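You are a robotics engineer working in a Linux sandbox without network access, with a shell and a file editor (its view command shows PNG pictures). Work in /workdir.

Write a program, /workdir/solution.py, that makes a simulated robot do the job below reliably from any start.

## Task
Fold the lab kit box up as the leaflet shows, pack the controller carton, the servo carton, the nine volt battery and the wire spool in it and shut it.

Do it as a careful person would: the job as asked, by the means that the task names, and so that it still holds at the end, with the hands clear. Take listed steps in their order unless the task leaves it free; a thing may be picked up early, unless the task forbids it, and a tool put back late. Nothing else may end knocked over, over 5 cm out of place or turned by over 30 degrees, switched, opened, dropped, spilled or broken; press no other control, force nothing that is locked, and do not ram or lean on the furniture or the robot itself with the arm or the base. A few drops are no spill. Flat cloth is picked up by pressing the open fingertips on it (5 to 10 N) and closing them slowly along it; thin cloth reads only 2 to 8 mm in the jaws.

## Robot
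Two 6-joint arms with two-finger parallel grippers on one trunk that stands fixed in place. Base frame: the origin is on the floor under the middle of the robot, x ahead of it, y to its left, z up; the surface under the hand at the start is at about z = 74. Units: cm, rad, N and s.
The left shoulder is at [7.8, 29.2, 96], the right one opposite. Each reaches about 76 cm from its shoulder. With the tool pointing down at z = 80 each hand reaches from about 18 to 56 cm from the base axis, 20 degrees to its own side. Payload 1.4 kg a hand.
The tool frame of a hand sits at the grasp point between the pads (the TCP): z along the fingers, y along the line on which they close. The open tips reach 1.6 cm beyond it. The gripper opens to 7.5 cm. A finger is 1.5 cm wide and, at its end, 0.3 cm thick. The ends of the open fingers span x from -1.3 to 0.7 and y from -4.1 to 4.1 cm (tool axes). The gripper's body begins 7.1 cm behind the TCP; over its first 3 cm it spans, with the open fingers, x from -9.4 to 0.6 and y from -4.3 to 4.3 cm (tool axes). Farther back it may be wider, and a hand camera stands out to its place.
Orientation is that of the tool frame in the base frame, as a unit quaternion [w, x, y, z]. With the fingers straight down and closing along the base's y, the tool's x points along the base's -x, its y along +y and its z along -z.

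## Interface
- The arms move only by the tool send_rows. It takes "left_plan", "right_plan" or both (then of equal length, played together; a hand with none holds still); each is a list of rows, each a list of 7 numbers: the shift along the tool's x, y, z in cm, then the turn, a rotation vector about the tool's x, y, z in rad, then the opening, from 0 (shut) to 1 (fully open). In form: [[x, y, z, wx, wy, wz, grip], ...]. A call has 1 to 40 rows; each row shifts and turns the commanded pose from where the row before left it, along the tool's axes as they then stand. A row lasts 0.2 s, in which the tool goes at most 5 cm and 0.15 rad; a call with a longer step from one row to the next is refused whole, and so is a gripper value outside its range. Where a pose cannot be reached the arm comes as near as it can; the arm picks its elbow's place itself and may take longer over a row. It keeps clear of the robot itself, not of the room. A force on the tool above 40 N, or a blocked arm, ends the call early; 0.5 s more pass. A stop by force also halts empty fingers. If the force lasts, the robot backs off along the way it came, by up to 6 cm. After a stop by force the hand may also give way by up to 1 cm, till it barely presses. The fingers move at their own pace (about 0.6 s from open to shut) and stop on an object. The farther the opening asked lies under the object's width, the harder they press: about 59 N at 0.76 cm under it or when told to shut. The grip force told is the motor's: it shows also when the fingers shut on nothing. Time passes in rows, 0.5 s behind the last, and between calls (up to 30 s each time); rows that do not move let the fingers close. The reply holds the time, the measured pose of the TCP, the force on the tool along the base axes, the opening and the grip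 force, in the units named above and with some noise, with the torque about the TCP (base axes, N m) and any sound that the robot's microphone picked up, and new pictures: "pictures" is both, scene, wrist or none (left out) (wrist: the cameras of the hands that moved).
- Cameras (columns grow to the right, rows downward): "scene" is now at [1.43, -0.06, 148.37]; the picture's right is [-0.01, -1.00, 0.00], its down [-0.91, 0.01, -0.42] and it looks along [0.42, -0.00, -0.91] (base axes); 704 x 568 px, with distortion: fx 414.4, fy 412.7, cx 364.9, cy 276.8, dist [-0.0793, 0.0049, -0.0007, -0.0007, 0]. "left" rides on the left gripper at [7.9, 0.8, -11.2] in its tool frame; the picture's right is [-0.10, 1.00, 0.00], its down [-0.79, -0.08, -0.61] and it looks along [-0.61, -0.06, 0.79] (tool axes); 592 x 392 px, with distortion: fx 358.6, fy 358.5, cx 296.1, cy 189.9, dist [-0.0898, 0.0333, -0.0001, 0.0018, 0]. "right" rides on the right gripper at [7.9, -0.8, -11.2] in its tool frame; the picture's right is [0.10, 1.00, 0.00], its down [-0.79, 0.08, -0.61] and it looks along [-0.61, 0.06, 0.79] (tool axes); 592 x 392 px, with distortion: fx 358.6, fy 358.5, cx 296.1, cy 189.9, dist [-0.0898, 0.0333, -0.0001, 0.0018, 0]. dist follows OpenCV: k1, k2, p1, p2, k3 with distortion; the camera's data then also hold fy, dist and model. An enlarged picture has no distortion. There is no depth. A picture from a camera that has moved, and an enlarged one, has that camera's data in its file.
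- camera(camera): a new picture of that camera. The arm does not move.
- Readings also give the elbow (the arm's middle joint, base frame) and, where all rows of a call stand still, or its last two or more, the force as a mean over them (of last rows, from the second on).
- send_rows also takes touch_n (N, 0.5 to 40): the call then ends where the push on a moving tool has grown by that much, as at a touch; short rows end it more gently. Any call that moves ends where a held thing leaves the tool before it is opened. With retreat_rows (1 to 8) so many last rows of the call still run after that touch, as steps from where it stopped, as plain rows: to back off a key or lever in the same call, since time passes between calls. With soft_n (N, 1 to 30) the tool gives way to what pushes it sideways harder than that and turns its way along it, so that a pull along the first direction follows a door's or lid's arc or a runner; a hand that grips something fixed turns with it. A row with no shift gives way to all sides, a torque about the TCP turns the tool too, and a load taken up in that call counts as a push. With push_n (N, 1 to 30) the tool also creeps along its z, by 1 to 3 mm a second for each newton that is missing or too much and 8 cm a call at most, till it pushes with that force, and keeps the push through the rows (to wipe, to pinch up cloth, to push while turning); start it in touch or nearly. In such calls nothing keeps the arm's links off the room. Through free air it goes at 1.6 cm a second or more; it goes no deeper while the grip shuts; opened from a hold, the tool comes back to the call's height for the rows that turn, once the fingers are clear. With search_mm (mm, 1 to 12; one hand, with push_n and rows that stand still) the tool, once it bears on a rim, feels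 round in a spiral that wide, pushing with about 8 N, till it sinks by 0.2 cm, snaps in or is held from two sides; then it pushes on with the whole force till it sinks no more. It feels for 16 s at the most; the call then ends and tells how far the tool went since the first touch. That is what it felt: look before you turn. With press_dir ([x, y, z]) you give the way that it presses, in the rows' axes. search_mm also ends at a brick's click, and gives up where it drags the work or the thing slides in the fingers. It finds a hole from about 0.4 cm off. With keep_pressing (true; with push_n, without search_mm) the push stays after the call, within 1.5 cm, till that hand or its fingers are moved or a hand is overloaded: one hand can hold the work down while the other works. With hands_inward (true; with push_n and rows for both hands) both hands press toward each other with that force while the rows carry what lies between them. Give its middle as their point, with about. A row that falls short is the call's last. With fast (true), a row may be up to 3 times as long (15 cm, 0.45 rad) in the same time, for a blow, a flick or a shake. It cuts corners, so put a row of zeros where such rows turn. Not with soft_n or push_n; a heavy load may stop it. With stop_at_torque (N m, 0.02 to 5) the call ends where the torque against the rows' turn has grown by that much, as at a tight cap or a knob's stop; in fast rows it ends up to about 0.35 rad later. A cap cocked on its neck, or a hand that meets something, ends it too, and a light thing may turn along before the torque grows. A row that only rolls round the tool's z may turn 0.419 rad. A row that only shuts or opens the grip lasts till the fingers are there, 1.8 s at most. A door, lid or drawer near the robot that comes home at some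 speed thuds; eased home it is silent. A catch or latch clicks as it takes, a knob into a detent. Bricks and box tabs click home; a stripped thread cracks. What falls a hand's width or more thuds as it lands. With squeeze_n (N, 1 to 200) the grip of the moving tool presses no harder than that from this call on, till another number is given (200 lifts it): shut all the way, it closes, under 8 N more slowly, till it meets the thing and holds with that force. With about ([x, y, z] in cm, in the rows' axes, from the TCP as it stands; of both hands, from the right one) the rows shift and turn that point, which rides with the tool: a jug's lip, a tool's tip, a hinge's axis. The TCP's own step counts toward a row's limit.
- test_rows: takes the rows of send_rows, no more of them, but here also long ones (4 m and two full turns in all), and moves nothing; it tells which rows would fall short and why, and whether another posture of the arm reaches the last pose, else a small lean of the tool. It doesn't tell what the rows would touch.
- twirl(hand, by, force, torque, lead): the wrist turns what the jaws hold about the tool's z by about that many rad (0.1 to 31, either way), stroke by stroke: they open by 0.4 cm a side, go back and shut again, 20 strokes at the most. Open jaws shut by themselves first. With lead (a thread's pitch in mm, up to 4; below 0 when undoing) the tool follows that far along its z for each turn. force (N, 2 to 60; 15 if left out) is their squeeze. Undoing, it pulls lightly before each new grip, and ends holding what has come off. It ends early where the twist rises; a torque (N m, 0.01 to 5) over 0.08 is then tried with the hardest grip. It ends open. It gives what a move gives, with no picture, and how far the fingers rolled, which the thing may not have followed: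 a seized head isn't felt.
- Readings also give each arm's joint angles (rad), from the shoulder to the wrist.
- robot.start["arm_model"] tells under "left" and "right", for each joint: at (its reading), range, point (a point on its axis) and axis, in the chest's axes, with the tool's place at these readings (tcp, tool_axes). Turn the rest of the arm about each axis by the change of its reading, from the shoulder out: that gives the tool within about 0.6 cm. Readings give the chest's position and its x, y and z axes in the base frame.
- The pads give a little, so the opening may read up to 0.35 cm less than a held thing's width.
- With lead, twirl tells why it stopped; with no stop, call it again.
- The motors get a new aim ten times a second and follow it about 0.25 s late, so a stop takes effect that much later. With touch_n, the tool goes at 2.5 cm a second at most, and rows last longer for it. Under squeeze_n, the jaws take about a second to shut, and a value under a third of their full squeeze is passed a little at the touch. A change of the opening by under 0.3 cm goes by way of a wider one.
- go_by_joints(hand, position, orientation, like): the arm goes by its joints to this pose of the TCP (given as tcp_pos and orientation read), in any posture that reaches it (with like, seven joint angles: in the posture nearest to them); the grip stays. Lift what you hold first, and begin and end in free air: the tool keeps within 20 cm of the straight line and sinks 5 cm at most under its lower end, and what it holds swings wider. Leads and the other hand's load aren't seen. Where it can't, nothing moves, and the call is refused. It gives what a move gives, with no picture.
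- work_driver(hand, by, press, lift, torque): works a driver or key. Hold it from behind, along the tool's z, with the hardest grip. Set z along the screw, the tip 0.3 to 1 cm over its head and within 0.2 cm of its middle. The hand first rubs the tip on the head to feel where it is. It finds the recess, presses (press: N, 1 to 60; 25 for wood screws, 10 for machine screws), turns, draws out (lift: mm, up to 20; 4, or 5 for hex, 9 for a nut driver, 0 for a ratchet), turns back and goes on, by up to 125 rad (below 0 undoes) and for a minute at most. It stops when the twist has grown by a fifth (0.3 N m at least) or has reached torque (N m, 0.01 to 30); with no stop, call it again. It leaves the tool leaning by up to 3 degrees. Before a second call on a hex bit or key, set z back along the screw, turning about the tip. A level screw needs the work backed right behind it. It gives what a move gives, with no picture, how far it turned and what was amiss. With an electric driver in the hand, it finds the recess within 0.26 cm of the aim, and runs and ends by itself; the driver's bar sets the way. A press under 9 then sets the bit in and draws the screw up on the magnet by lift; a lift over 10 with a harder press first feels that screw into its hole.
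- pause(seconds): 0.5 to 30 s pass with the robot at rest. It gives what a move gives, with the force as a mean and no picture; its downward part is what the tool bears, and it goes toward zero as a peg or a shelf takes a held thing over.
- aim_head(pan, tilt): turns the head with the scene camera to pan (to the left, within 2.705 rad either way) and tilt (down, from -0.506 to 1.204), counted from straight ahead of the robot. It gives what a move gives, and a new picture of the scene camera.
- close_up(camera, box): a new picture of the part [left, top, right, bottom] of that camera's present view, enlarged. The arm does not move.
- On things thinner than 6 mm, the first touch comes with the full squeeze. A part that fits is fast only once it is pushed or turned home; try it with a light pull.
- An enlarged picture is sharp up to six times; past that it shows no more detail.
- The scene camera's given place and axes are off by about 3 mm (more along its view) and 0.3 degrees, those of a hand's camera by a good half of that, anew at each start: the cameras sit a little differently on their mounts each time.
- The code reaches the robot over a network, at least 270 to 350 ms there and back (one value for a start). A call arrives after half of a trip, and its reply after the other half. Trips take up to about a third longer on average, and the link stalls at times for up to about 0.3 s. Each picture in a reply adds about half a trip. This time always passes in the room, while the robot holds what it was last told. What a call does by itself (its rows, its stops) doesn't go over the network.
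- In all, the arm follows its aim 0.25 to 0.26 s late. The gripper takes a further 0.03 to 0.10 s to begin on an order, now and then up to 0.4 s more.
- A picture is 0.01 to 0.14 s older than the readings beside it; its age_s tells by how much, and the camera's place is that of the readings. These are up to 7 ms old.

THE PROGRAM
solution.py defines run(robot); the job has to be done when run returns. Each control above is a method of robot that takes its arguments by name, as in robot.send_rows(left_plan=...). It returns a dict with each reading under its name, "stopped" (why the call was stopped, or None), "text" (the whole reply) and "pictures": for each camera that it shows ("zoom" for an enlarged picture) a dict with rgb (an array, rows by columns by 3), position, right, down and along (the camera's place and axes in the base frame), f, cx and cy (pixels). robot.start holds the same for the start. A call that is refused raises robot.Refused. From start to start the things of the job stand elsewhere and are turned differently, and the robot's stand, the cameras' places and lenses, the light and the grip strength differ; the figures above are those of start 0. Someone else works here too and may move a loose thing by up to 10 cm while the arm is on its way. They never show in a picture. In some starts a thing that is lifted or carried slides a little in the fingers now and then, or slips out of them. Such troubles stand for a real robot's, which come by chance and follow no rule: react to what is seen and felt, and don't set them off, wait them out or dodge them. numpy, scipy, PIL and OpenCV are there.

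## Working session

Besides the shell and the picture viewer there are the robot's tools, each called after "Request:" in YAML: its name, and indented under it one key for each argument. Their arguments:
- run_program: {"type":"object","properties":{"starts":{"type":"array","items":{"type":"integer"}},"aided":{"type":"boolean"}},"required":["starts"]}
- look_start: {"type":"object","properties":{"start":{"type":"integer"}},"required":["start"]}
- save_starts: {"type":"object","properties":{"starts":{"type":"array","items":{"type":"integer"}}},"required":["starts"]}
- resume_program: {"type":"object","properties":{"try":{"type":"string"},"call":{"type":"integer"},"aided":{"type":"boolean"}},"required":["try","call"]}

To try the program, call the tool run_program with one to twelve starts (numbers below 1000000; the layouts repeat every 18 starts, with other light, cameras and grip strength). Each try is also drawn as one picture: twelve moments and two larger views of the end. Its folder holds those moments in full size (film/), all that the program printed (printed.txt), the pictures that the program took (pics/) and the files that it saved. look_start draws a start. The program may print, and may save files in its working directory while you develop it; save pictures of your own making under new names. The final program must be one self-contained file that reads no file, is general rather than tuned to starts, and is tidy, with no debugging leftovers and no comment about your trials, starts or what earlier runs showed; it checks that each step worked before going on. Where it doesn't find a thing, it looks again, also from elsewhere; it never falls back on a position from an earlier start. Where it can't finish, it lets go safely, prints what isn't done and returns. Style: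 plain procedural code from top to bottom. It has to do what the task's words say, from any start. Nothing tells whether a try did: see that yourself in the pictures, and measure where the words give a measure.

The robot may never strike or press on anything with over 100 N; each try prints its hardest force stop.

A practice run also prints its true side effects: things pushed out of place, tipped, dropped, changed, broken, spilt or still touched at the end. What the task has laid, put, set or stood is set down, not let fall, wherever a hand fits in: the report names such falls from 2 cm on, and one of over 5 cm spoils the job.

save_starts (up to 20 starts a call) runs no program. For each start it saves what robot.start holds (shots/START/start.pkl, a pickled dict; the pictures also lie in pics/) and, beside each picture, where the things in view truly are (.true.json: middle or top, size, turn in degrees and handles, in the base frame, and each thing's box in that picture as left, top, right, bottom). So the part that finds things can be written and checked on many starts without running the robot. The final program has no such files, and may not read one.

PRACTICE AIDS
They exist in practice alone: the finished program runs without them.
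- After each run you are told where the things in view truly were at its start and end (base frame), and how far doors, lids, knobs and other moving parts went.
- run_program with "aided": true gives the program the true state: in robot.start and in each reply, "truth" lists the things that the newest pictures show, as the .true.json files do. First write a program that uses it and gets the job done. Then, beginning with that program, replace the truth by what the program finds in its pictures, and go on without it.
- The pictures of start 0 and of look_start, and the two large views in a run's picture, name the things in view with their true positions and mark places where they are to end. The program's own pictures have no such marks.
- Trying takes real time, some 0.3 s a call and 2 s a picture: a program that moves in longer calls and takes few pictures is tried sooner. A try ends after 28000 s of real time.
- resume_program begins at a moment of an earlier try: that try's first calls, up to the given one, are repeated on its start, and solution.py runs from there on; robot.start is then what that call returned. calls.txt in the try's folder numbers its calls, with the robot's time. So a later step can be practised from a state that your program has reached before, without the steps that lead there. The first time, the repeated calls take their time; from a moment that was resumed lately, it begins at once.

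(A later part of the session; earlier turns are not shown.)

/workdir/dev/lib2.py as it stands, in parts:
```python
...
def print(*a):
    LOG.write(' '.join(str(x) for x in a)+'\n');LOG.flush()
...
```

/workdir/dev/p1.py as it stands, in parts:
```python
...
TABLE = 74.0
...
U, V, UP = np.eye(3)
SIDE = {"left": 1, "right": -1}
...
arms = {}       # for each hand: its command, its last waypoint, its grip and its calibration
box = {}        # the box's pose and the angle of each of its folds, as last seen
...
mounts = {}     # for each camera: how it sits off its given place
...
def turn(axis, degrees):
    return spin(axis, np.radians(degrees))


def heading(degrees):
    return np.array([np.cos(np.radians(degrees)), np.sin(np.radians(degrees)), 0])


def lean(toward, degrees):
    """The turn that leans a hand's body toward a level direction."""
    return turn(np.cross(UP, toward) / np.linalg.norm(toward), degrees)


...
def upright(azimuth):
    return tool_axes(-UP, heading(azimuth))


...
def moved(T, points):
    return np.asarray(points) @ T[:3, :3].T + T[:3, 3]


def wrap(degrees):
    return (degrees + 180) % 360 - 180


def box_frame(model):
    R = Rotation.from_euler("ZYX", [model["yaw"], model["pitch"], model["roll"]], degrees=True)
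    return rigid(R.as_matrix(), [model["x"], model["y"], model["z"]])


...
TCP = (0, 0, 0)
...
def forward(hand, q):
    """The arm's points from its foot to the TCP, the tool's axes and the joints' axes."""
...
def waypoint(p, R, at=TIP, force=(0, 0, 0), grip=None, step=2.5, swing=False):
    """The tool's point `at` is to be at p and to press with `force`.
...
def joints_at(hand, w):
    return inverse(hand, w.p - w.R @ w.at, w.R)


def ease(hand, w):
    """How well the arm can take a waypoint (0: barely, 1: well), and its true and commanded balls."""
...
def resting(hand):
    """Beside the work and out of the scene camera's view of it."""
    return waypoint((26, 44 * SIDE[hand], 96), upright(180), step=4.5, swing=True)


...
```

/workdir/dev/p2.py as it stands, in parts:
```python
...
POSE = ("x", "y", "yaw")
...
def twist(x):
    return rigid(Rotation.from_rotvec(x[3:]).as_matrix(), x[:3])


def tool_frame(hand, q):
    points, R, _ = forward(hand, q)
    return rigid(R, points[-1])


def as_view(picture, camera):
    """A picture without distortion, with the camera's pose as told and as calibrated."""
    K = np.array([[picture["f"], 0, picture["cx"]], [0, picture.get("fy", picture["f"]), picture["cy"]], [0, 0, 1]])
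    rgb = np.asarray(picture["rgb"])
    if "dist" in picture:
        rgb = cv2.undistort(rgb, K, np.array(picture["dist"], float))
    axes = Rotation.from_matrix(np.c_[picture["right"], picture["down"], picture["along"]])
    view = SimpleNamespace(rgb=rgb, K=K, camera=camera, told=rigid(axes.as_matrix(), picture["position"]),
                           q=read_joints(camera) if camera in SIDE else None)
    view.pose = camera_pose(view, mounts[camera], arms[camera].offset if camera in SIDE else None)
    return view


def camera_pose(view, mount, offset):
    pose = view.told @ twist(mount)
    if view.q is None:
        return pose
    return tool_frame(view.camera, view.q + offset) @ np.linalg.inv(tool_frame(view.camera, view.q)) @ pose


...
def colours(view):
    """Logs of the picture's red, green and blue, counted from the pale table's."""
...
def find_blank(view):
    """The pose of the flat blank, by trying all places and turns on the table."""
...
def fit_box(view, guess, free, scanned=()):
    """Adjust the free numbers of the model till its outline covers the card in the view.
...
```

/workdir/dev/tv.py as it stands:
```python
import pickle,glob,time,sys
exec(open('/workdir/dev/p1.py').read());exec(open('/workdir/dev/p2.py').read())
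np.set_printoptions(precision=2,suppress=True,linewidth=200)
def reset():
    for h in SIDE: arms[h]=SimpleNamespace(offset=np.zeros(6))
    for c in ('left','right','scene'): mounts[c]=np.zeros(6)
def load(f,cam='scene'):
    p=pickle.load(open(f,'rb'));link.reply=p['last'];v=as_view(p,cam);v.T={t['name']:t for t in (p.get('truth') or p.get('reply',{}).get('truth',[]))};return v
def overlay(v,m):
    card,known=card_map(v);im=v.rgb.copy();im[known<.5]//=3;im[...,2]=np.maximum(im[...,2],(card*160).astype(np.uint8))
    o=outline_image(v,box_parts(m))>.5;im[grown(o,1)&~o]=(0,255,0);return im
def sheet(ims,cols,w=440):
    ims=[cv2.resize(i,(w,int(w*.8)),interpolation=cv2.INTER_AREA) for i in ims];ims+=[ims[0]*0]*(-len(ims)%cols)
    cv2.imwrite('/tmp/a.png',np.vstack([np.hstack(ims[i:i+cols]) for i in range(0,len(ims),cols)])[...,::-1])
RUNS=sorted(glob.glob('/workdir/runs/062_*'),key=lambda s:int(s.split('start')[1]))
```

View /tmp/a.png

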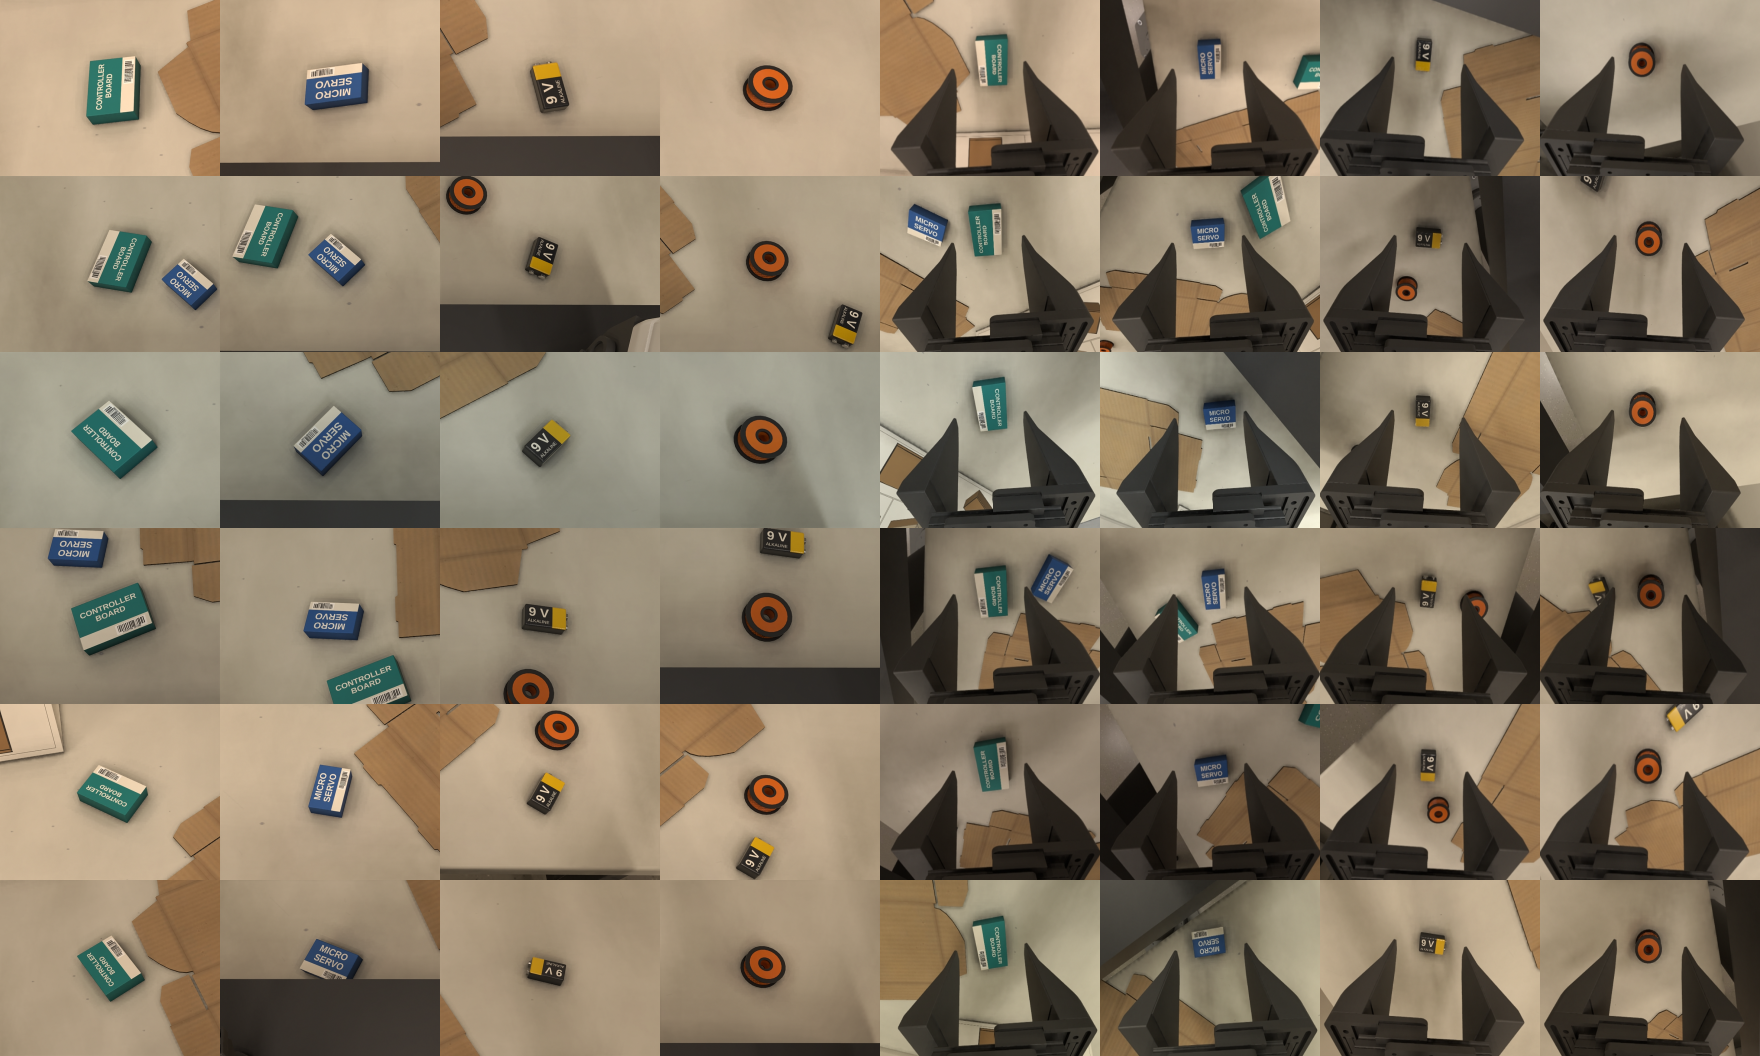

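```bash
cd /workdir/dev; cat > t4.py <<'E'
exec(open('tv.py').read());reset();P=[]
for r in RUNS:
    for f in sorted(glob.glob(r+'/c0[1-6]*.pkl'))+sorted(glob.glob(r+'/c2*_h*.pkl')):
        v=load(f,f[:-4].split('_')[-1] if '_h' in f[-15:] else 'scene');P.append(colours(v)[::3,::3].reshape(-1,3))
P=np.concatenate(P);a=P[:,0]-P[:,1];b=P[:,2]-P[:,1]
out=[]
for m in (P[:,1]>-.8,(P[:,1]<=-.8)&(P[:,1]>-1.6),P[:,1]<=-1.6):
    H=np.histogram2d(b[m],a[m],bins=450,range=[[-2.5,2],[-2.5,2]])[0];im=cv2.applyColorMap(np.clip(np.log1p(H)*35,0,255).astype(np.uint8),cv2.COLORMAP_INFERNO)
    im[::50]=90;im[:,::50]=90;im[250]=200;im[:,250]=200;out.append(im)
cv2.imwrite('/tmp/a.png',np.hstack(out))
E
python3 t4.py
cat > t5.py <<'E'
exec(open('tv.py').read());out={}
for r in RUNS:
    reset();v=load(r+'/c01_scene.pkl');m=find_blank(v);v=load(r+'/c02_blank.pkl');m=fit_box(v,m,POSE)[0];S=[];t=time.time()
    for f in [r+'/c02_blank.pkl']+sorted(glob.glob(r+'/c??_left.pkl')+glob.glob(r+'/c??_right.pkl')):
        c=f[:-4].split('_')[-1];v=load(f,c if c in SIDE else 'scene');m2,bad,H=fit_box(v,m,POSE+('z','pitch','roll'));v.rgb=None;S.append((v,m2,bad,H))
    print(r[-7:],np.array([s[2] for s in S])*100,'%.0f s'%(time.time()-t));out[r]=S
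pickle.dump(out,open('/tmp/sights.pkl','wb'))
E
python3 t5.py
```

```text
_start0 [0.86 0.68 0.48 0.66 0.56 0.84 1.2  0.93 0.65 0.81 0.56 1.   0.63 0.99 0.79] 22 s
_start2 [0.95 0.7  3.49 0.5  0.74 0.99 1.14 1.21 0.7  0.7  0.77 0.84 0.63 0.72 0.62] 21 s
_start3 [0.87 0.83 1.02 0.8  0.65 0.84 0.93 0.72 0.73 0.67 0.67 0.67 0.87 0.96 1.03] 21 s
_start4 [0.83 0.73 1.12 0.92 0.9  3.55 0.6  0.43 0.52 0.59 0.57 0.54 0.62 0.74 0.46] 23 s
_start5 [0.96 0.67 1.03 0.74 0.81 0.67 0.99 0.76 0.59 0.61 0.71 0.97 0.68 1.12 1.16] 20 s
_start8 [0.92 0.74 0.7  0.45 3.39 0.98 0.98 0.81 0.48 0.6  0.74 0.88 0.67 0.54 0.58] 23 s
_start9 [0.9  0.51 0.45 0.47 0.66 0.93 0.57 0.87 0.7  0.59 0.59 0.54 0.46 0.36 0.89] 23 s
start10 [0.82 0.48 0.49 0.7  0.86 0.98 0.81 0.7  0.64 0.58 0.82 0.62 1.   1.   0.84] 21 s
start11 [0.91 0.43 0.56 0.78 1.55 0.83 0.63 0.92 0.47 0.53 0.46 0.45 0.92 0.77 0.99] 20 s
start12 [0.94 0.55 0.46 0.76 0.98 0.9  0.87 0.69 0.53 0.91 0.6  0.92 0.76 0.88 0.79] 21 s
start15 [0.89 0.59 0.64 0.97 0.83 0.65 0.5  0.66 0.63 0.58 0.46 0.5  1.1  0.72 0.84] 20 s
start16 [0.94 0.84 0.63 0.76 0.65 0.65 1.09 1.03 0.64 0.66 0.83 1.06 0.91 0.6  0.53] 18 s
```

View /tmp/a.png

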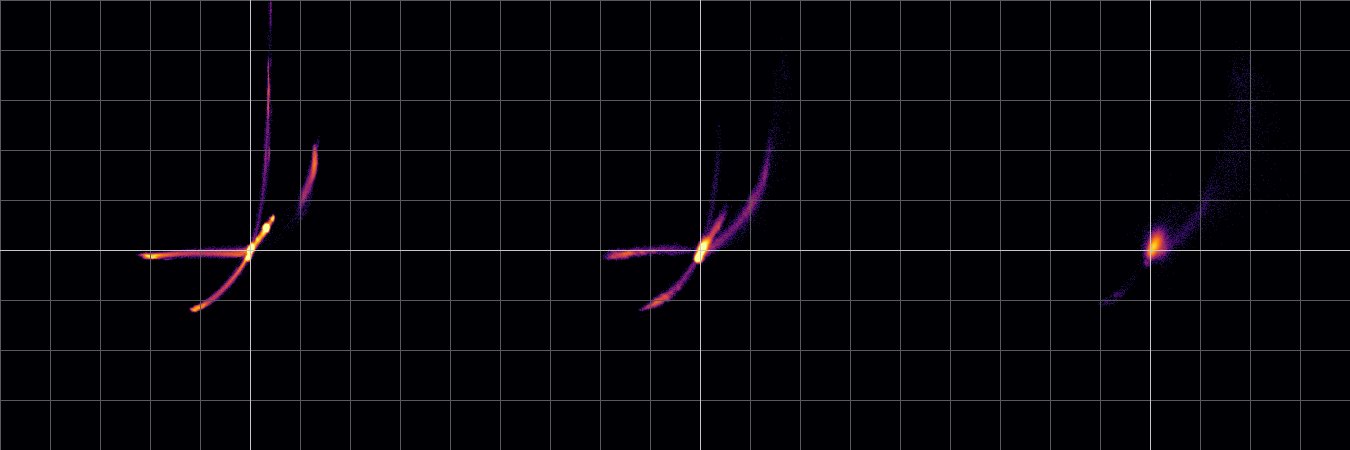

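```bash
cd /workdir/dev; cat > p3.py <<'E'


# ---------------------------------------------------------------- calibration

PLACING = POSE + ("z", "pitch", "roll")


def viewpoints(hand, count=7):
    """Poses from which the hand's camera sees the blank, as unlike each other as may be."""
    middle = moved(box_frame(box), (0, 4, 0))
    found = []
    for azimuth, toward, tilt in product(range(0, 360, 20), range(0, 360, 45), (15, 35)):
        R = lean(heading(toward), tilt) @ upright(azimuth)
        sight = R @ (-0.53, 0, 0.85)
        w = waypoint(middle - 33 * sight - R @ (7.9, 0, -11.2), R, TCP, grip=1, step=4.5, swing=True)
        score, b = ease(hand, w)
        if score > 0.8 and sight[2] < -0.7 and w.p[2] > TABLE + 10 and w.p[1] * SIDE[hand] > -12:
            x, y, _, r = b[0].T
            if np.all((x + r < 50) | (y < 12)):
                found.append((joints_at(hand, w)[0], w))
    chosen = [min(found, key=lambda view: view[0][5])]
    while len(chosen) < count:
        chosen.append(max(found, key=lambda view: min(
            np.linalg.norm((view[0] - q) * (2, 2, 2, 2, 2, 1)) for q, _ in chosen)))
    return [w for _, w in sorted(chosen, key=lambda view: view[0][5])]


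def reconcile(sights):
    """Find the joints' offsets and the cameras' mounts that make all sights of the blank agree."""
    hand_spread = [0.03] * 6 + [0.17] * 3 + [0.003] * 3
    spread = np.array(2 * hand_spread + [0.3, 0.3, 0.45] + [0.005] * 3 + [100] * 3)
    floor = np.diag([0.05, 0.05, 0.1, 0.05, 0.1, 0.1]) ** 2
    weights = [np.linalg.cholesky(np.linalg.inv(np.linalg.inv(firmness) / 16 + floor)).T for *_, firmness in sights]

    def unpack(x):
        x = x * spread
        for hand, part in zip(SIDE, (x[:12], x[12:24])):
            arms[hand].offset, mounts[hand] = part[:6], part[6:]
        mounts["scene"] = x[24:30]
        return {**box, **{name: box[name] + change for name, change in zip(POSE, x[30:])}}

    def disagreement(x):
        blank = box_frame(unpack(x))
        errors = [x]
        for (view, seen, _), weight in zip(sights, weights):
            T = view.pose @ np.linalg.inv(camera_pose(view)) @ blank
            yaw, pitch, roll = Rotation.from_matrix(T[:3, :3]).as_euler("ZYX", degrees=True)
            errors.append(weight @ wrap(np.r_[T[:2, 3], yaw, T[2, 3], pitch, roll] - [seen[name] for name in PLACING]))
        return np.concatenate(errors)

    result = least_squares(disagreement, np.zeros(len(spread)), loss="soft_l1", f_scale=2, diff_step=None)
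    box.update(unpack(result.x))
    return result.fun[len(spread):]
E
python3 - <<'E'
import re
s=open('/workdir/dev/p2.py').read()
s=s.replace('''    view.pose = camera_pose(view, mounts[camera], arms[camera].offset if camera in SIDE else None)
''','''    view.pose = camera_pose(view)
''').replace('''def camera_pose(view, mount, offset):
    pose = view.told @ twist(mount)
    if view.q is None:
        return pose
    return tool_frame(view.camera, view.q + offset) @ np.linalg.inv(tool_frame(view.camera, view.q)) @ pose
''','''def camera_pose(view):
    pose = view.told @ twist(mounts[view.camera])
    if view.q is None:
        return pose
    read, true = (tool_frame(view.camera, q) for q in (view.q, view.q + arms[view.camera].offset))
    return true @ np.linalg.inv(read) @ pose
''')
open('/workdir/dev/p2.py','w').write(s)
E
sed -i "s|exec(open('/workdir/dev/p2.py').read())|exec(open('/workdir/dev/p2.py').read());exec(open('/workdir/dev/p3.py').read())|" tv.py
cat > t6.py <<'E'
exec(open('tv.py').read());out=pickle.load(open('/tmp/sights.pkl','rb'));cal={}
for r,S in out.items():
    reset();t=time.time();box.update(S[0][1],z=74,pitch=0,roll=0);f=reconcile([(v,m,H) for v,m,bad,H in S if bad<.025]);b=S[0][0].T['lab kit box']
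    print(r[-7:],np.array([box['x']-b['centre'][0],box['y']-b['centre'][1],wrap(box['yaw']-b['yaw'])]),'rms %.2f max %.1f'%(f.std(),abs(f).max()),np.degrees(arms['left'].offset).round(1),np.degrees(arms['right'].offset).round(1),mounts['scene'][:3],'%.1f s'%(time.time()-t))
    cal[r]=({h:arms[h].offset for h in SIDE},dict(mounts),dict(box))
print(np.mean([np.r_[c[0]['left']*57.3,c[0]['right']*57.3,c[1]['left'][:3],c[1]['right'][:3],c[1]['scene'][:3]] for c in cal.values()],0))
pickle.dump(cal,open('/tmp/cal.pkl','wb'))
E
python3 t6.py
```

```text
_start0 [0.21 0.99 2.07] rms 2.02 max 6.5 [-2.8 -0.6  1.3  0.4 -1.1  1.4] [ 1.7 -0.6  1.1 -3.4  0.2 -1. ] [ 0.14 -0.11  0.14] 10.0 s
_start2 [ 0.34 -1.39 -1.49] rms 1.28 max 3.9 [ 1.8 -0.5  0.5 -3.1 -0.5  2. ] [-1.9 -0.3  0.9  1.8  1.5  0.2] [ 0.09 -0.01 -0.56] 13.3 s
_start3 [ 1.22 -0.16 -0.06] rms 1.25 max 4.4 [ 0.9 -0.4  0.1 -2.9  2.1 -1.7] [-1.  -0.2 -0.  -1.7 -1.   1.6] [ 0.05 -0.81  0.1 ] 9.5 s
_start4 [-1.12  0.07  1.13] rms 1.42 max 4.7 [-0.3  0.4  0.5  2.9  0.4 -0.7] [ 0.8 -0.6  1.3  1.   1.2 -1.8] [ 0.36  0.73 -1.  ] 11.3 s
_start5 [-0.64  0.28 -0.16] rms 1.51 max 4.0 [ 0.3  0.3  0.3  2.   1.9 -3.6] [ 0.1 -0.2  0.9  0.4  0.   2.6] [-0.27  0.55 -0.7 ] 12.6 s
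_start8 [-1.33 -0.03 -0.4 ] rms 1.75 max 4.7 [ 1.3 -0.3  1.1  1.5  1.9 -2.4] [ 0.1  0.2  0.4  3.7  1.8 -0.4] [-0.15  1.06 -0.85] 6.1 s
_start9 [ 0.47 -0.1   0.19] rms 2.04 max 6.4 [-1.  -0.1  0.4 -1.1 -2.  -1.3] [ 0.4 -0.5  0.5 -1.5  2.  -0.1] [ 0.08 -0.42  0.16] 10.5 s
start10 [0.33 1.19 1.63] rms 1.49 max 4.0 [-3.4  0.6  0.3  1.9 -3.  -3.8] [ 1.6 -0.5  0.8 -3.1  0.1  3.1] [-0.34 -0.02 -0.43] 14.2 s
start11 [0.08 0.21 0.94] rms 3.37 max 17.4 [-0.4 -0.4  0.8 -0.9 -0.7 -3.9] [ 1.8 -0.5  0.7 -2.1  3.9  0.6] [ 0.06 -0.17 -0.47] 11.5 s
start12 [1.08 0.12 0.13] rms 1.81 max 4.9 [ 0.2 -0.4  0.5 -2.6  2.   1. ] [ 0.7 -0.3  0.2 -3.   1.8 -1.3] [-0.16 -0.79  0.32] 11.2 s
start15 [-0.59  0.76  0.92] rms 3.64 max 27.4 [-1.4 -0.6  0.9  1.9 -0.9 -3.4] [ 0.3 -0.3  0.6 -0.2 -1.3  2.6] [-0.11  0.61 -0.46] 12.1 s
start16 [ 1.22 -1.59 -1.99] rms 1.52 max 4.4 [ 2.3 -0.4 -0.3 -5.1  1.1 -0.5] [-1.6 -0.3  0.3 -0.9  2.4 -2.6] [ 0.17 -0.79 -0.3 ] 14.2 s
[-0.22 -0.21  0.52 -0.42  0.1  -1.41  0.24 -0.34  0.64 -0.74  1.06  0.29 -0.05 -0.09 -0.06  0.13 -0.02 -0.02 -0.01 -0.01 -0.34]
```

```bash
cd /workdir/dev; cat > t7.py <<'E'
exec(open('tv.py').read());out=pickle.load(open('/tmp/sights.pkl','rb'))
for r,S in list(out.items())[:2]:
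    b=S[0][0].T['lab kit box'];print(r,b['centre'],b['yaw'])
    for v,m,bad,H in S:
        print(v.camera[0],None if v.q is None else v.q,np.array([m['x']-b['centre'][0],m['y']-b['centre'][1],wrap(m['yaw']-b['yaw']),m['z']-74,m['pitch'],m['roll']]),np.sqrt(np.diag(np.linalg.inv(H)))/4)
    p=pickle.load(open(r+'/c08_left.pkl','rb'));print({k:p['last'][k] for k in p['last'] if 'chest' in k or 'left_joint' in k},p.keys(),p.get('dist'),p['age_s'] if 'age_s' in p else 0)
E
python3 t7.py
```

```text
/workdir/runs/062_start0 [34.6, 5.3, 74.1] -63.0
s None [ 0.1   0.04  0.37  0.02 -0.16 -0.16] [0.01 0.01 0.02 0.03 0.08 0.05]
l [ 0.62  0.22  1.88  0.83  1.72 -1.83] [ 0.05 -0.18 -2.06  0.17  0.03  1.75] [0.01 0.01 0.03 0.02 0.13 0.05]
l [ 0.91 -0.15  2.51  0.37  2.04 -0.93] [-0.22 -0.71 -1.29  0.68  0.15  1.32] [0.02 0.02 0.05 0.03 0.1  0.06]
l [ 0.37  0.44  1.62  1.19  1.33 -0.34] [-0.26 -0.22 -2.32  0.04  0.05  1.05] [0.01 0.01 0.04 0.01 0.06 0.04]
l [1.11 0.49 1.73 1.15 2.14 0.13] [-0.48 -1.23 -2.5   0.47 -0.01 -0.25] [0.01 0.01 0.03 0.01 0.05 0.04]
l [0.18 0.11 2.21 0.69 0.97 0.57] [ 0.26 -0.15 -1.59 -0.03 -0.37  2.21] [0.04 0.02 0.08 0.07 0.22 0.08]
l [ 0.71 -0.26  2.62  0.17  1.52  1.77] [ 0.43 -0.76 -1.39  0.88 -1.1   1.88] [0.01 0.01 0.03 0.02 0.06 0.05]
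l [0.53 0.68 1.19 1.34 1.32 1.91] [ 0.61 -0.26 -2.13 -0.07 -1.31  1.19] [0.01 0.01 0.03 0.01 0.07 0.04]
r [ 0.9   0.68  1.2   1.09  1.77 -1.91] [ 0.3  -1.05 -0.4  -0.01 -0.4  -2.28] [0.01 0.01 0.03 0.01 0.1  0.06]
r [ 0.73  0.13  2.29  0.11  1.54 -1.7 ] [ 0.6  -0.66 -0.64 -0.79 -0.18 -3.16] [0.02 0.01 0.05 0.02 0.08 0.04]
r [ 1.13  0.39  1.82  0.64  2.11 -1.4 ] [ 0.74 -1.07 -0.33 -0.15 -0.42 -1.96] [0.01 0.01 0.03 0.01 0.1  0.05]
r [ 0.99  0.79  1.03  1.38  1.83 -0.4 ] [ 0.38 -1.8  -0.46  0.21 -1.28 -2.68] [0.01 0.01 0.03 0.01 0.07 0.05]
r [1.05 0.47 1.63 0.91 1.8  0.33] [ 0.2  -1.49 -0.46 -0.31 -0.74 -2.49] [0.01 0.01 0.05 0.01 0.07 0.04]
r [0.77 0.83 0.93 1.38 1.31 1.12] [-0.61 -1.28 -0.52  0.08 -0.39 -3.42] [0.01 0.01 0.03 0.01 0.07 0.06]
r [0.63 0.34 1.88 0.53 1.09 1.77] [-0.54 -0.57 -0.53 -0.59  0.22 -3.63] [0.02 0.01 0.02 0.02 0.08 0.05]
{'left_joint angles': [0.915, -0.148, 0.0, 2.51, 0.372, 2.037, -0.929], 'chest position': [-0.01, 0.01, 96.01], 'chest axes': [[1.0, 0.0, 0.0], [0.0, 1.0, 0.0], [0.0, 0.0, 1.0]]} dict_keys(['position', 'right', 'down', 'along', 'f', 'cx', 'cy', 'fy', 'dist', 'model', 'age_s', 'rgb', 'truth', 'last']) [-0.09  0.03 -0.    0.    0.  ] 0.053
/workdir/runs/062_start2 [40.1, 1.2, 74.1] -56.0
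s None [ 0.63 -0.1   0.31 -0.49  0.01  0.07] [0.02 0.01 0.03 0.04 0.08 0.06]
l [ 0.7   0.78  1.01  1.33  1.83 -1.75] [-0.36  1.73 -1.84 -0.2   4.02 -0.2 ] [0.01 0.01 0.03 0.01 0.13 0.05]
l [ 0.83  0.11  2.21  0.37  2.01 -1.37] [ -0.94   2.13  -2.34  -5.89 -23.75   0.1 ] [0.01 0.02 0.04 0.01 0.16 0.09]
l [ 0.37  0.41  1.7   0.93  1.33 -0.67] [-0.87  0.56 -1.62 -0.86  2.9  -1.19] [0.01 0.01 0.04 0.01 0.04 0.04]
l [1.04 0.67 1.42 1.22 2.16 0.04] [ 0.2   1.36 -1.69 -0.21  4.77  0.11] [0.01 0.01 0.03 0.02 0.06 0.04]
l [0.67 0.23 1.95 0.7  1.54 0.67] [ 0.05  0.78 -1.63 -1.    2.99 -0.52] [0.02 0.01 0.05 0.01 0.06 0.05]
l [0.57 0.53 1.43 1.03 1.35 1.63] [ 0.13  0.88 -1.57 -0.58  2.12 -0.57] [0.02 0.01 0.05 0.01 0.1  0.07]
l [0.69 0.01 2.39 0.14 1.52 1.75] [ 0.53  0.73 -1.18 -1.25  2.82  0.58] [0.01 0.01 0.03 0.02 0.07 0.05]
r [ 0.96  0.41  1.77  0.58  2.06 -1.93] [-0.19  1.59  1.05  0.45  1.81  1.87] [0.01 0.01 0.02 0.02 0.11 0.06]
r [ 0.53  0.19  2.21  0.14  1.43 -1.87] [0.3  1.07 1.04 1.1  0.68 2.44] [0.01 0.   0.04 0.02 0.06 0.04]
r [ 0.83  0.86  0.89  1.4   1.83 -0.92] [-0.18  1.52  0.9   0.19  1.9   1.6 ] [0.01 0.01 0.02 0.01 0.06 0.04]
r [ 0.53  0.52  1.55  0.94  1.34 -0.5 ] [0.4  1.3  0.83 0.7  1.61 2.41] [0.01 0.01 0.05 0.02 0.07 0.04]
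r [0.47 0.4  1.82 0.62 1.04 1.25] [0.54 1.26 0.79 0.88 1.18 2.96] [0.02 0.01 0.04 0.02 0.07 0.06]
r [0.7  0.69 1.18 1.1  1.37 1.76] [0.2  1.78 1.07 0.38 2.03 2.53] [0.01 0.01 0.02 0.01 0.05 0.05]
r [0.85 0.18 2.2  0.14 1.61 1.89] [-0.02  1.71  1.27  1.03  1.88  2.39] [0.01 0.01 0.03 0.02 0.07 0.05]
{'left_joint angles': [0.827, 0.115, 0.0, 2.21, 0.368, 2.009, -1.365], 'chest position': [0.01, 0.01, 95.98], 'chest axes': [[1.0, 0.0, 0.0], [0.0, 1.0, 0.0], [0.0, 0.0, 1.0]]} dict_keys(['position', 'right', 'down', 'along', 'f', 'cx', 'cy', 'fy', 'dist', 'model', 'age_s', 'rgb', 'truth', 'last']) [-0.09  0.03 -0.    0.    0.  ] 0.028
```

```bash
cd /workdir/dev; cat > t8.py <<'E'
exec(open('tv.py').read());out=pickle.load(open('/tmp/sights.pkl','rb'));reset()
def par(T): y,p,r=Rotation.from_matrix(T[:3,:3]).as_euler('ZYX',degrees=True);return np.r_[T[:2,3],y,T[2,3],p,r]
D=[]
for k,(r,S) in enumerate(out.items()):
    b=S[0][0].T['lab kit box'];b0=dict(x=b['centre'][0],y=b['centre'][1],z=74,yaw=b['yaw'],pitch=0,roll=0);B=box_frame(b0);ql={h:joints_at(h,resting(h))[0] for h in SIDE}
    for v,m,bad,H in S[1:]:
        h=v.camera;sg=np.sign(v.q-ql[h]);ql[h]=v.q
        if bad>.014: continue
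        def f(x):
            reset();arms[h].offset=x[:6];mounts[h]=x[6:];return par(v.pose@np.linalg.inv(camera_pose(v))@B)
        J=np.stack([wrap(f(e*1e-5)-f(e*0))/1e-5 for e in np.eye(12)],1);y=wrap(np.array([m[n] for n in PLACING])-par(B))
        P,R,A=forward(h,v.q);piv=P[[0,1,2,3,4,4]]
        grav=sum(ms*np.cross(A,c-piv)[:,2]*(np.arange(6)<=kk) for ms,c,kk in((1.5,(P[1]+P[2])/2,1),(1,(P[2]+P[3])/2,2),(.4,P[3],3),(.4,P[4],4),(.7,P[4]+R@[1,0,6],5)))*-.098
        d=moved(B,(0,4,0))-v.pose[:3,3];sc=np.array([d[0],d[1],0,d[2],0,0])
        W=np.linalg.cholesky(np.linalg.inv(np.linalg.inv(H)/16+np.diag([.03,.03,.06,.03,.06,.06])**2)).T
        D.append(dict(k=k,h=h,J=J,y=y,W=W,q=v.q,sg=sg,grav=grav,sc=sc))
pickle.dump(D,open('/tmp/D.pkl','wb'))
def fit(per,shared,free=.03):
    cols={};pr=[]
    def col(key,sd):
        if key not in cols: cols[key]=len(pr);pr.append(sd)
        return cols[key]
    rows=[]
    for d in D:
        t={}
        for j in range(12): t[col((d['k'],d['h'],j),([.03]*6+[.17]*3+[.003]*3)[j])]=d['J'][:,j]
        for j in range(3): t[col((d['k'],'b',j),(free,free,10*free)[j])]=np.eye(6)[j]
        for name,(fn,sd) in per.items():
            for j,c in enumerate(fn(d)): t[col((d['k'],d['h'],name,j),sd)]=c
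        for name,(fn,sd) in shared.items():
            for j,c in enumerate(fn(d)): t[col((name,j),sd)]=c
        rows.append(t)
    X=np.zeros((len(D),6,len(pr)))
    for i,t in enumerate(rows):
        for c,vv in t.items(): X[i,:,c]=vv
    W=np.array([d['W'] for d in D]);Y=np.array([d['y'] for d in D]);A=(W@X).reshape(-1,len(pr))*pr;y=(W@Y[...,None]).ravel()
    N=A.T@A+np.eye(len(pr));x=np.linalg.solve(N,A.T@y);E=Y-X@(x*pr);ev=((y-A@x)**2).sum()+x@x+np.linalg.slogdet(N)[1]
    print(list(per),list(shared),'rms',E.std(0).round(3),'evid %.0f'%ev)
    for name in shared: print('    ',name,np.array([(x*pr)[c] for key,c in cols.items() if key[0]==name])*1e3)
    return cols,x*pr
F=dict(sc=(lambda d:[d['sc']],.01),grav=(lambda d:(d['J'][:,:6]*d['grav']).T,.01),back=(lambda d:(d['J'][:,:6]*d['sg']).T,.005),
 gsign=(lambda d:(d['J'][:,:6]*np.tanh(d['grav']/.05)).T,.005),gain=(lambda d:(d['J'][:,:6]*(d['q']-[.7,.4,1.7,.8,1.6,0])).T,.01),
 sin=(lambda d:np.r_[(d['J'][:,:6]*np.sin(d['q'])).T,(d['J'][:,:6]*np.cos(d['q'])).T],.005),T=(lambda d:np.eye(6)[[0,1,3,4,5]],.2))
S=lambda *n:{k:F[k] for k in n}
if __name__=='__main__':
    fit({},{});fit({},S('sc'));fit({},S('sc','grav'));fit({},S('sc','grav','back'));fit({},S('sc','grav','gsign'));fit({},S('sc','grav','back','gain','T'))
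    for n in ('back','gsign','gain','sin','T','sc'): fit(S(n),S('sc','grav','back'))
E
python3 t8.py
```

```text
[] [] rms [0.14 0.1  0.21 0.14 0.82 0.25] evid 16703
[] ['sc'] rms [0.14 0.1  0.21 0.14 0.82 0.25] evid 16707
     sc [0.3]
[] ['sc', 'grav'] rms [0.14 0.1  0.19 0.13 0.81 0.24] evid 16063
     sc [0.53]
     grav [ 0.    0.36 -0.22  4.94 -4.48 60.53]
[] ['sc', 'grav', 'back'] rms [0.14 0.09 0.16 0.13 0.81 0.24] evid 15022
     sc [2.75]
     grav [ 0.    0.44  2.71  2.31 -1.15 40.51]
     back [-1.81  0.28  1.22  0.06 -0.08 -0.76]
[] ['sc', 'grav', 'gsign'] rms [0.14 0.1  0.19 0.13 0.81 0.24] evid 15705
     sc [0.58]
     grav [  0.     0.34  -1.48   2.22 -18.55  -5.68]
     gsign [ 0.   -3.09  6.34  1.52  2.68  4.46]
[] ['sc', 'grav', 'back', 'gain', 'T'] rms [0.13 0.09 0.14 0.12 0.8  0.21] evid 12730
     sc [3.29]
     grav [ 0.    2.27  1.24 14.22 44.73 28.08]
     back [-2.36  0.23  1.33  0.15 -0.69 -0.59]
     gain [  1.22 -10.26   2.26   4.97  17.77   0.13]
     T [ 168.4   168.62 -130.67  114.28 -677.97]
['back'] ['sc', 'grav', 'back'] rms [0.12 0.07 0.17 0.1  0.81 0.23] evid 11627
     sc [2.16]
     grav [ 0.    0.75  1.82  2.89 -3.9  53.69]
     back [-1.64 -0.16  1.55  0.53 -0.24 -0.59]
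['gsign'] ['sc', 'grav', 'back'] rms [0.13 0.08 0.16 0.13 0.81 0.23] evid 13419
     sc [3.]
     grav [  0.     0.4    1.05  -0.43 -12.6    8.19]
     back [-1.88  0.18  1.05  0.16 -0.28 -0.59]
['gain'] ['sc', 'grav', 'back'] rms [0.11 0.06 0.17 0.09 0.82 0.22] evid 10003
     sc [3.47]
     grav [ 0.   -0.15  1.57  3.66 20.27 48.72]
     back [-2.15  0.16  0.88 -0.2  -0.57 -1.09]
['sin'] ['sc', 'grav', 'back'] rms [0.11 0.06 0.15 0.09 0.81 0.21] evid 9691
     sc [2.8]
     grav [ 0.   -0.04 -1.47  7.67  5.98 60.  ]
     back [-2.03  0.34  1.16  0.14 -0.33 -2.04]
['T'] ['sc', 'grav', 'back'] rms [0.09 0.04 0.09 0.05 0.78 0.11] evid 5598
     sc [3.63]
     grav [ 0.    0.87  1.03  6.95  4.47 35.63]
     back [-2.37 -0.45  0.51 -0.25 -0.26 -0.27]
['sc'] ['sc', 'grav', 'back'] rms [0.14 0.09 0.16 0.13 0.81 0.24] evid 14982
     sc [2.6]
     grav [ 0.    0.44  2.69  2.35 -1.08 40.42]
     back [-1.82  0.28  1.23  0.07 -0.07 -0.76]
```

```bash
cd /workdir/dev; cat > t9.py <<'E'
import pickle,numpy as np
np.set_printoptions(precision=2,suppress=True,linewidth=200)
D=pickle.load(open('/tmp/D.pkl','rb'));s=open('t8.py').read();exec(s[s.index('def fit'):s.index("if __name__")])
print([(d['k'],d['h'],d['y'],1/np.diag(d['W'])) for d in D if abs(d['y'][4])>6 or abs(d['y'][5])>6])
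D=[d for d in D if abs(d['y'][4])<7]
F['T']=(lambda d:np.eye(6)[[0,1,3,4,5]],.6)
c,x=fit(S('T'),S('sc','grav','back'))
for k in range(12): print(k,*[np.array([x[c[k,h,'T',j]] for j in range(5)]) for h in ('left','right')],*[np.degrees([x[c[k,h,j]] for j in range(6)]).round(1) for h in ('left','right')])
for n in ('back','gsign','gain','sin','grav'): fit(S('T',n),S('sc','grav','back'))
E
python3 t9.py | grep -v "^     "
```

```text
[(10, 'right', array([-1.02, -0.01,  2.85, -0.7 , 12.03,  1.48]), array([0.03, 0.07, 0.09, 0.03, 0.37, 0.16]))]
['T'] ['sc', 'grav', 'back'] rms [0.04 0.04 0.06 0.04 0.14 0.1 ] evid 3656
0 [-1.17 -0.11 -0.25  0.86 -1.35] [ 0.82 -0.12 -0.72  0.55 -1.77] [-0.6  0.5 -0.3  1.4 -1.5  2.1] [-0.5  0.6 -0.4 -2.9 -0.8 -1.1]
1 [ 0.88 -0.74 -0.32  0.43 -0.55] [-0.86 -0.22  0.29  0.62 -0.4 ] [ 0.6 -0.2 -0.8 -2.6 -0.8  2.4] [-0.2 -0.6 -0.3  2.4  1.   0.7]
2 [ 1.04 -0.09 -0.76 -0.79 -0.45] [ 0.78  0.04 -0.27 -0.87 -0.54] [ 0.6  0.1 -1.  -3.   1.5 -1.7] [-0.7  0.2 -1.3 -1.1 -1.3  1.9]
3 [-2.1  -0.54 -0.05 -1.13  0.13] [-0.93 -0.53 -0.41 -0.9   0.04] [ 0.6 -0.1 -0.3  3.7 -0.4 -0.6] [ 0.  -0.4  0.2  1.4  0.9 -1.7]
4 [-1.08  0.61 -0.23 -0.9  -1.04] [-0.99  0.45 -0.45 -0.67 -0.82] [ 0.   0.2 -0.8  2.8  1.2 -3.5] [ 0.2  0.1 -0.1  0.8 -0.4  2.8]
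5 [-1.59  0.13 -0.01  0.41 -1.19] [-1.74  0.02  0.64  0.52 -0.  ] [ 0.7 -0.2 -0.1  2.3  1.1 -2.4] [ 0.3 -1.2 -0.1  4.3  1.4 -0.3]
6 [-0.   -0.24 -0.   -0.43 -0.67] [-0.24 -0.1  -0.23 -0.4  -1.53] [-0.7 -0.4 -0.3 -0.7 -2.4 -1.1] [ 0.7  0.1 -0.4 -1.   1.5  0.5]
7 [-1.22  0.08 -0.14 -0.15 -1.12] [ 0.79  0.68 -0.26  0.32 -0.9 ] [-1.4  0.4 -0.5  2.3 -3.6 -3.2] [ 0.5 -0.2 -0.6 -2.6 -0.4  3.6]
8 [-0.41  0.18 -0.08  0.39 -0.83] [ 0.44 -0.51 -0.49  0.28 -1.48] [-0.  -0.2 -0.2 -0.1 -0.9 -4.4] [ 0.4  0.3 -0.5 -1.6  2.9  0.3]
9 [ 0.63  0.21 -0.85 -0.18 -1.28] [ 0.79 -0.32 -0.62 -0.71 -1.09] [ 0.   0.2 -0.1 -2.9  1.2  1. ] [ 0.3  0.5 -0.8 -2.6  1.5 -1.4]
10 [-1.23  0.18  0.12 -0.45 -0.15] [-0.23  0.26  0.01 -0.43 -0.03] [-0.4 -0.9 -0.1  2.5 -1.1 -3.1] [-0.6 -0.6 -0.4  0.4 -1.5  2.7]
11 [ 2.28 -0.1  -0.45  0.5  -0.84] [-0.06 -0.66 -0.55  0.28 -1.2 ] [-0.1  0.3 -1.7 -4.7  0.6 -0.8] [ 0.3  0.1 -0.3 -0.6  2.  -2.5]
['T', 'back'] ['sc', 'grav', 'back'] rms [0.03 0.03 0.06 0.04 0.13 0.09] evid 4038
['T', 'gsign'] ['sc', 'grav', 'back'] rms [0.03 0.03 0.06 0.04 0.14 0.09] evid 3614
['T', 'gain'] ['sc', 'grav', 'back'] rms [0.03 0.03 0.06 0.04 0.14 0.09] evid 3939
['T', 'sin'] ['sc', 'grav', 'back'] rms [0.03 0.03 0.05 0.04 0.14 0.08] evid 3752
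['T', 'grav'] ['sc', 'grav', 'back'] rms [0.03 0.03 0.06 0.04 0.14 0.09] evid 3823
```

```bash
cd /workdir/dev; cat > t10.py <<'E'
exec(open('tv.py').read());out=pickle.load(open('/tmp/sights.pkl','rb'))
D=pickle.load(open('/tmp/D.pkl','rb'));s=open('t8.py').read();exec(s[s.index('def fit'):s.index("if __name__")])
D=[d for d in D if abs(d['y'][4])<7];Bs=[S[0][0].T['lab kit box'] for S in out.values()]
for d in D:
    P,R,A=forward(d['h'],d['q']);piv=P[[0,1,2,3,4,4]];Jp=np.cross(A,P[-1]-piv).T;d['Jp']=np.zeros((6,6));d['Jp'][[0,1,3]]=-Jp;d['Jr']=d['J'][:,:6]-d['Jp']
    b=Bs[d['k']];c=np.r_[b['centre'][:2],74];Rb=turn(UP,b['yaw']);Gw=np.zeros((6,3))
    for j,e in enumerate(np.eye(3)):
        Gw[[0,1,3],j]=-np.cross(e,c-P[-1]);w=-Rb.T@e*57.3;Gw[[2,4,5],j]=w[[2,1,0]]
    d['Gw']=Gw;d['R']=R
F.update(pos=(lambda d:d['Jp'].T,.03),rot=(lambda d:d['Jr'].T,.03),wrot=(lambda d:d['Gw'].T,.03),trot=(lambda d:(d['Gw']@d['R']).T,.03),T3=(lambda d:np.eye(6)[[0,1,3]],.5),T=(lambda d:np.eye(6)[[0,1,3,4,5]],.6))
if __name__=='__main__':
  sh=S('sc','grav','back')
  for n in (('T',),('T3',),('wrot',),('trot',),('wrot','T3'),('wrot','trot'),('pos','wrot'),('pos','trot'),('pos',)): c,x=fit(S(*n),sh)
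  for k in range(12):
    for h in SIDE: o=np.degrees([x[c[k,h,j]] for j in range(6)]);print(k,h[0],'rot',o.round(1),'pos',(o+np.degrees([x[c[k,h,'pos',j]] for j in range(6)])).round(1))
E
python3 t10.py | grep -v "^     "
```

```text
['T'] ['sc', 'grav', 'back'] rms [0.04 0.04 0.06 0.04 0.14 0.1 ] evid 3656
['T3'] ['sc', 'grav', 'back'] rms [0.05 0.04 0.14 0.08 0.21 0.19] evid 5772
['wrot'] ['sc', 'grav', 'back'] rms [0.09 0.09 0.08 0.13 0.18 0.16] evid 10460
['trot'] ['sc', 'grav', 'back'] rms [0.11 0.09 0.16 0.13 0.27 0.24] evid 13918
['wrot', 'T3'] ['sc', 'grav', 'back'] rms [0.04 0.04 0.07 0.07 0.16 0.12] evid 4455
['wrot', 'trot'] ['sc', 'grav', 'back'] rms [0.09 0.09 0.09 0.13 0.19 0.16] evid 10621
['pos', 'wrot'] ['sc', 'grav', 'back'] rms [0.07 0.08 0.07 0.14 0.17 0.14] evid 9267
['pos', 'trot'] ['sc', 'grav', 'back'] rms [0.07 0.08 0.15 0.14 0.19 0.18] evid 10640
['pos'] ['sc', 'grav', 'back'] rms [0.07 0.08 0.15 0.14 0.19 0.18] evid 10504
0 l rot [-2.2 -0.4  0.3  0.1 -1.   1.5] pos [-2.  -1.   0.4 -0.  -1.6  1.3]
0 r rot [ 0.3 -1.3 -0.3 -2.3  0.1 -1.7] pos [ 1.  -1.   1.  -3.2 -0.6 -0.4]
1 l rot [ 0.3 -1.2 -1.  -1.8 -0.5  1.9] pos [ 0.6 -0.3  0.  -1.6 -1.6  1.9]
1 r rot [-0.5  0.4 -0.3  1.2  1.4  0.2] pos [-0.7  0.4 -1.2  2.   1.2  0.4]
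2 l rot [ 0.1 -1.1 -1.6 -1.7  2.1 -1.8] pos [ 1.5 -0.2 -1.1 -1.3  2.4 -1.4]
2 r rot [-0.4 -0.7 -1.1 -1.  -1.   1.5] pos [-0.4  0.  -0.8 -0.6 -1.3  2.9]
3 l rot [-0.   0.5  0.4  1.7  0.2 -1.3] pos [-0.9 -0.3 -0.5  2.1 -0.2 -1.5]
3 r rot [ 0.1 -0.3  0.3  0.4  1.2 -1.8] pos [ 0.2 -1.   0.1  0.3  1.  -1.2]
4 l rot [-0.   0.4 -0.3  1.2  1.8 -4. ] pos [-0.   0.2 -1.3  1.8  1.3 -4.3]
4 r rot [-0.3 -0.3  0.2  0.1  0.   2.4] pos [-0.7 -0.9  0.1 -0.1 -0.6  2.5]
5 l rot [ 0.7 -0.1  1.   0.3  1.7 -3.1] pos [ 0.1 -1.3  0.8 -0.6  1.1 -3.2]
5 r rot [-0.3  0.9 -0.   2.4  1.9 -0.7] pos [-0.7  0.4 -1.5  3.3  1.4 -1. ]
6 l rot [-0.9 -0.5 -0.4 -0.9 -1.8 -1.5] pos [-0.7 -0.3 -0.1 -1.1 -2.3 -1.1]
6 r rot [ 0.  -0.9 -0.2 -1.3  2.3 -0.2] pos [ 0.7 -0.9  0.4 -1.8  1.2  0.8]
7 l rot [-2.6  0.5  0.   1.  -3.1 -3.7] pos [-2.4  0.2 -0.7  1.2 -3.3 -3.6]
7 r rot [ 0.8 -1.  -0.7 -2.   0.1  3. ] pos [ 0.7 -0.3  0.2 -2.3 -0.7  3.8]
8 l rot [-0.6 -0.8  0.3 -1.  -0.7 -4.3] pos [-0.3 -1.5  0.8 -1.8 -1.2 -3.7]
8 r rot [ 0.7 -0.7 -0.4 -1.5  3.8 -0.4] pos [ 1.6 -0.6 -0.1 -2.2  3.2  1.1]
9 l rot [ 0.3 -1.1 -0.3 -2.1  1.9  0.9] pos [ 0.9 -1.1  0.5 -3.   1.6  1.3]
9 r rot [ 0.3 -1.1 -1.  -2.   1.9 -1.3] pos [ 1.3 -0.5 -0.3 -2.3  1.7  0.1]
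10 l rot [-0.6  0.   0.1  1.  -1.  -3.5] pos [-1.3 -0.7 -0.5  1.3 -1.2 -3. ]
10 r rot [-0.8 -0.4 -0.3 -0.2 -1.3  2.5] pos [-0.6 -0.4 -0.3  0.1 -1.4  3. ]
11 l rot [ 0.9 -1.7 -1.4 -3.4  1.  -0.7] pos [ 1.8 -0.7 -0.1 -4.1  0.2  0.6]
11 r rot [-0.5 -0.7 -0.4 -0.8  2.5 -2.6] pos [ 0.5 -0.9 -0.3 -1.1  2.2 -2. ]
```

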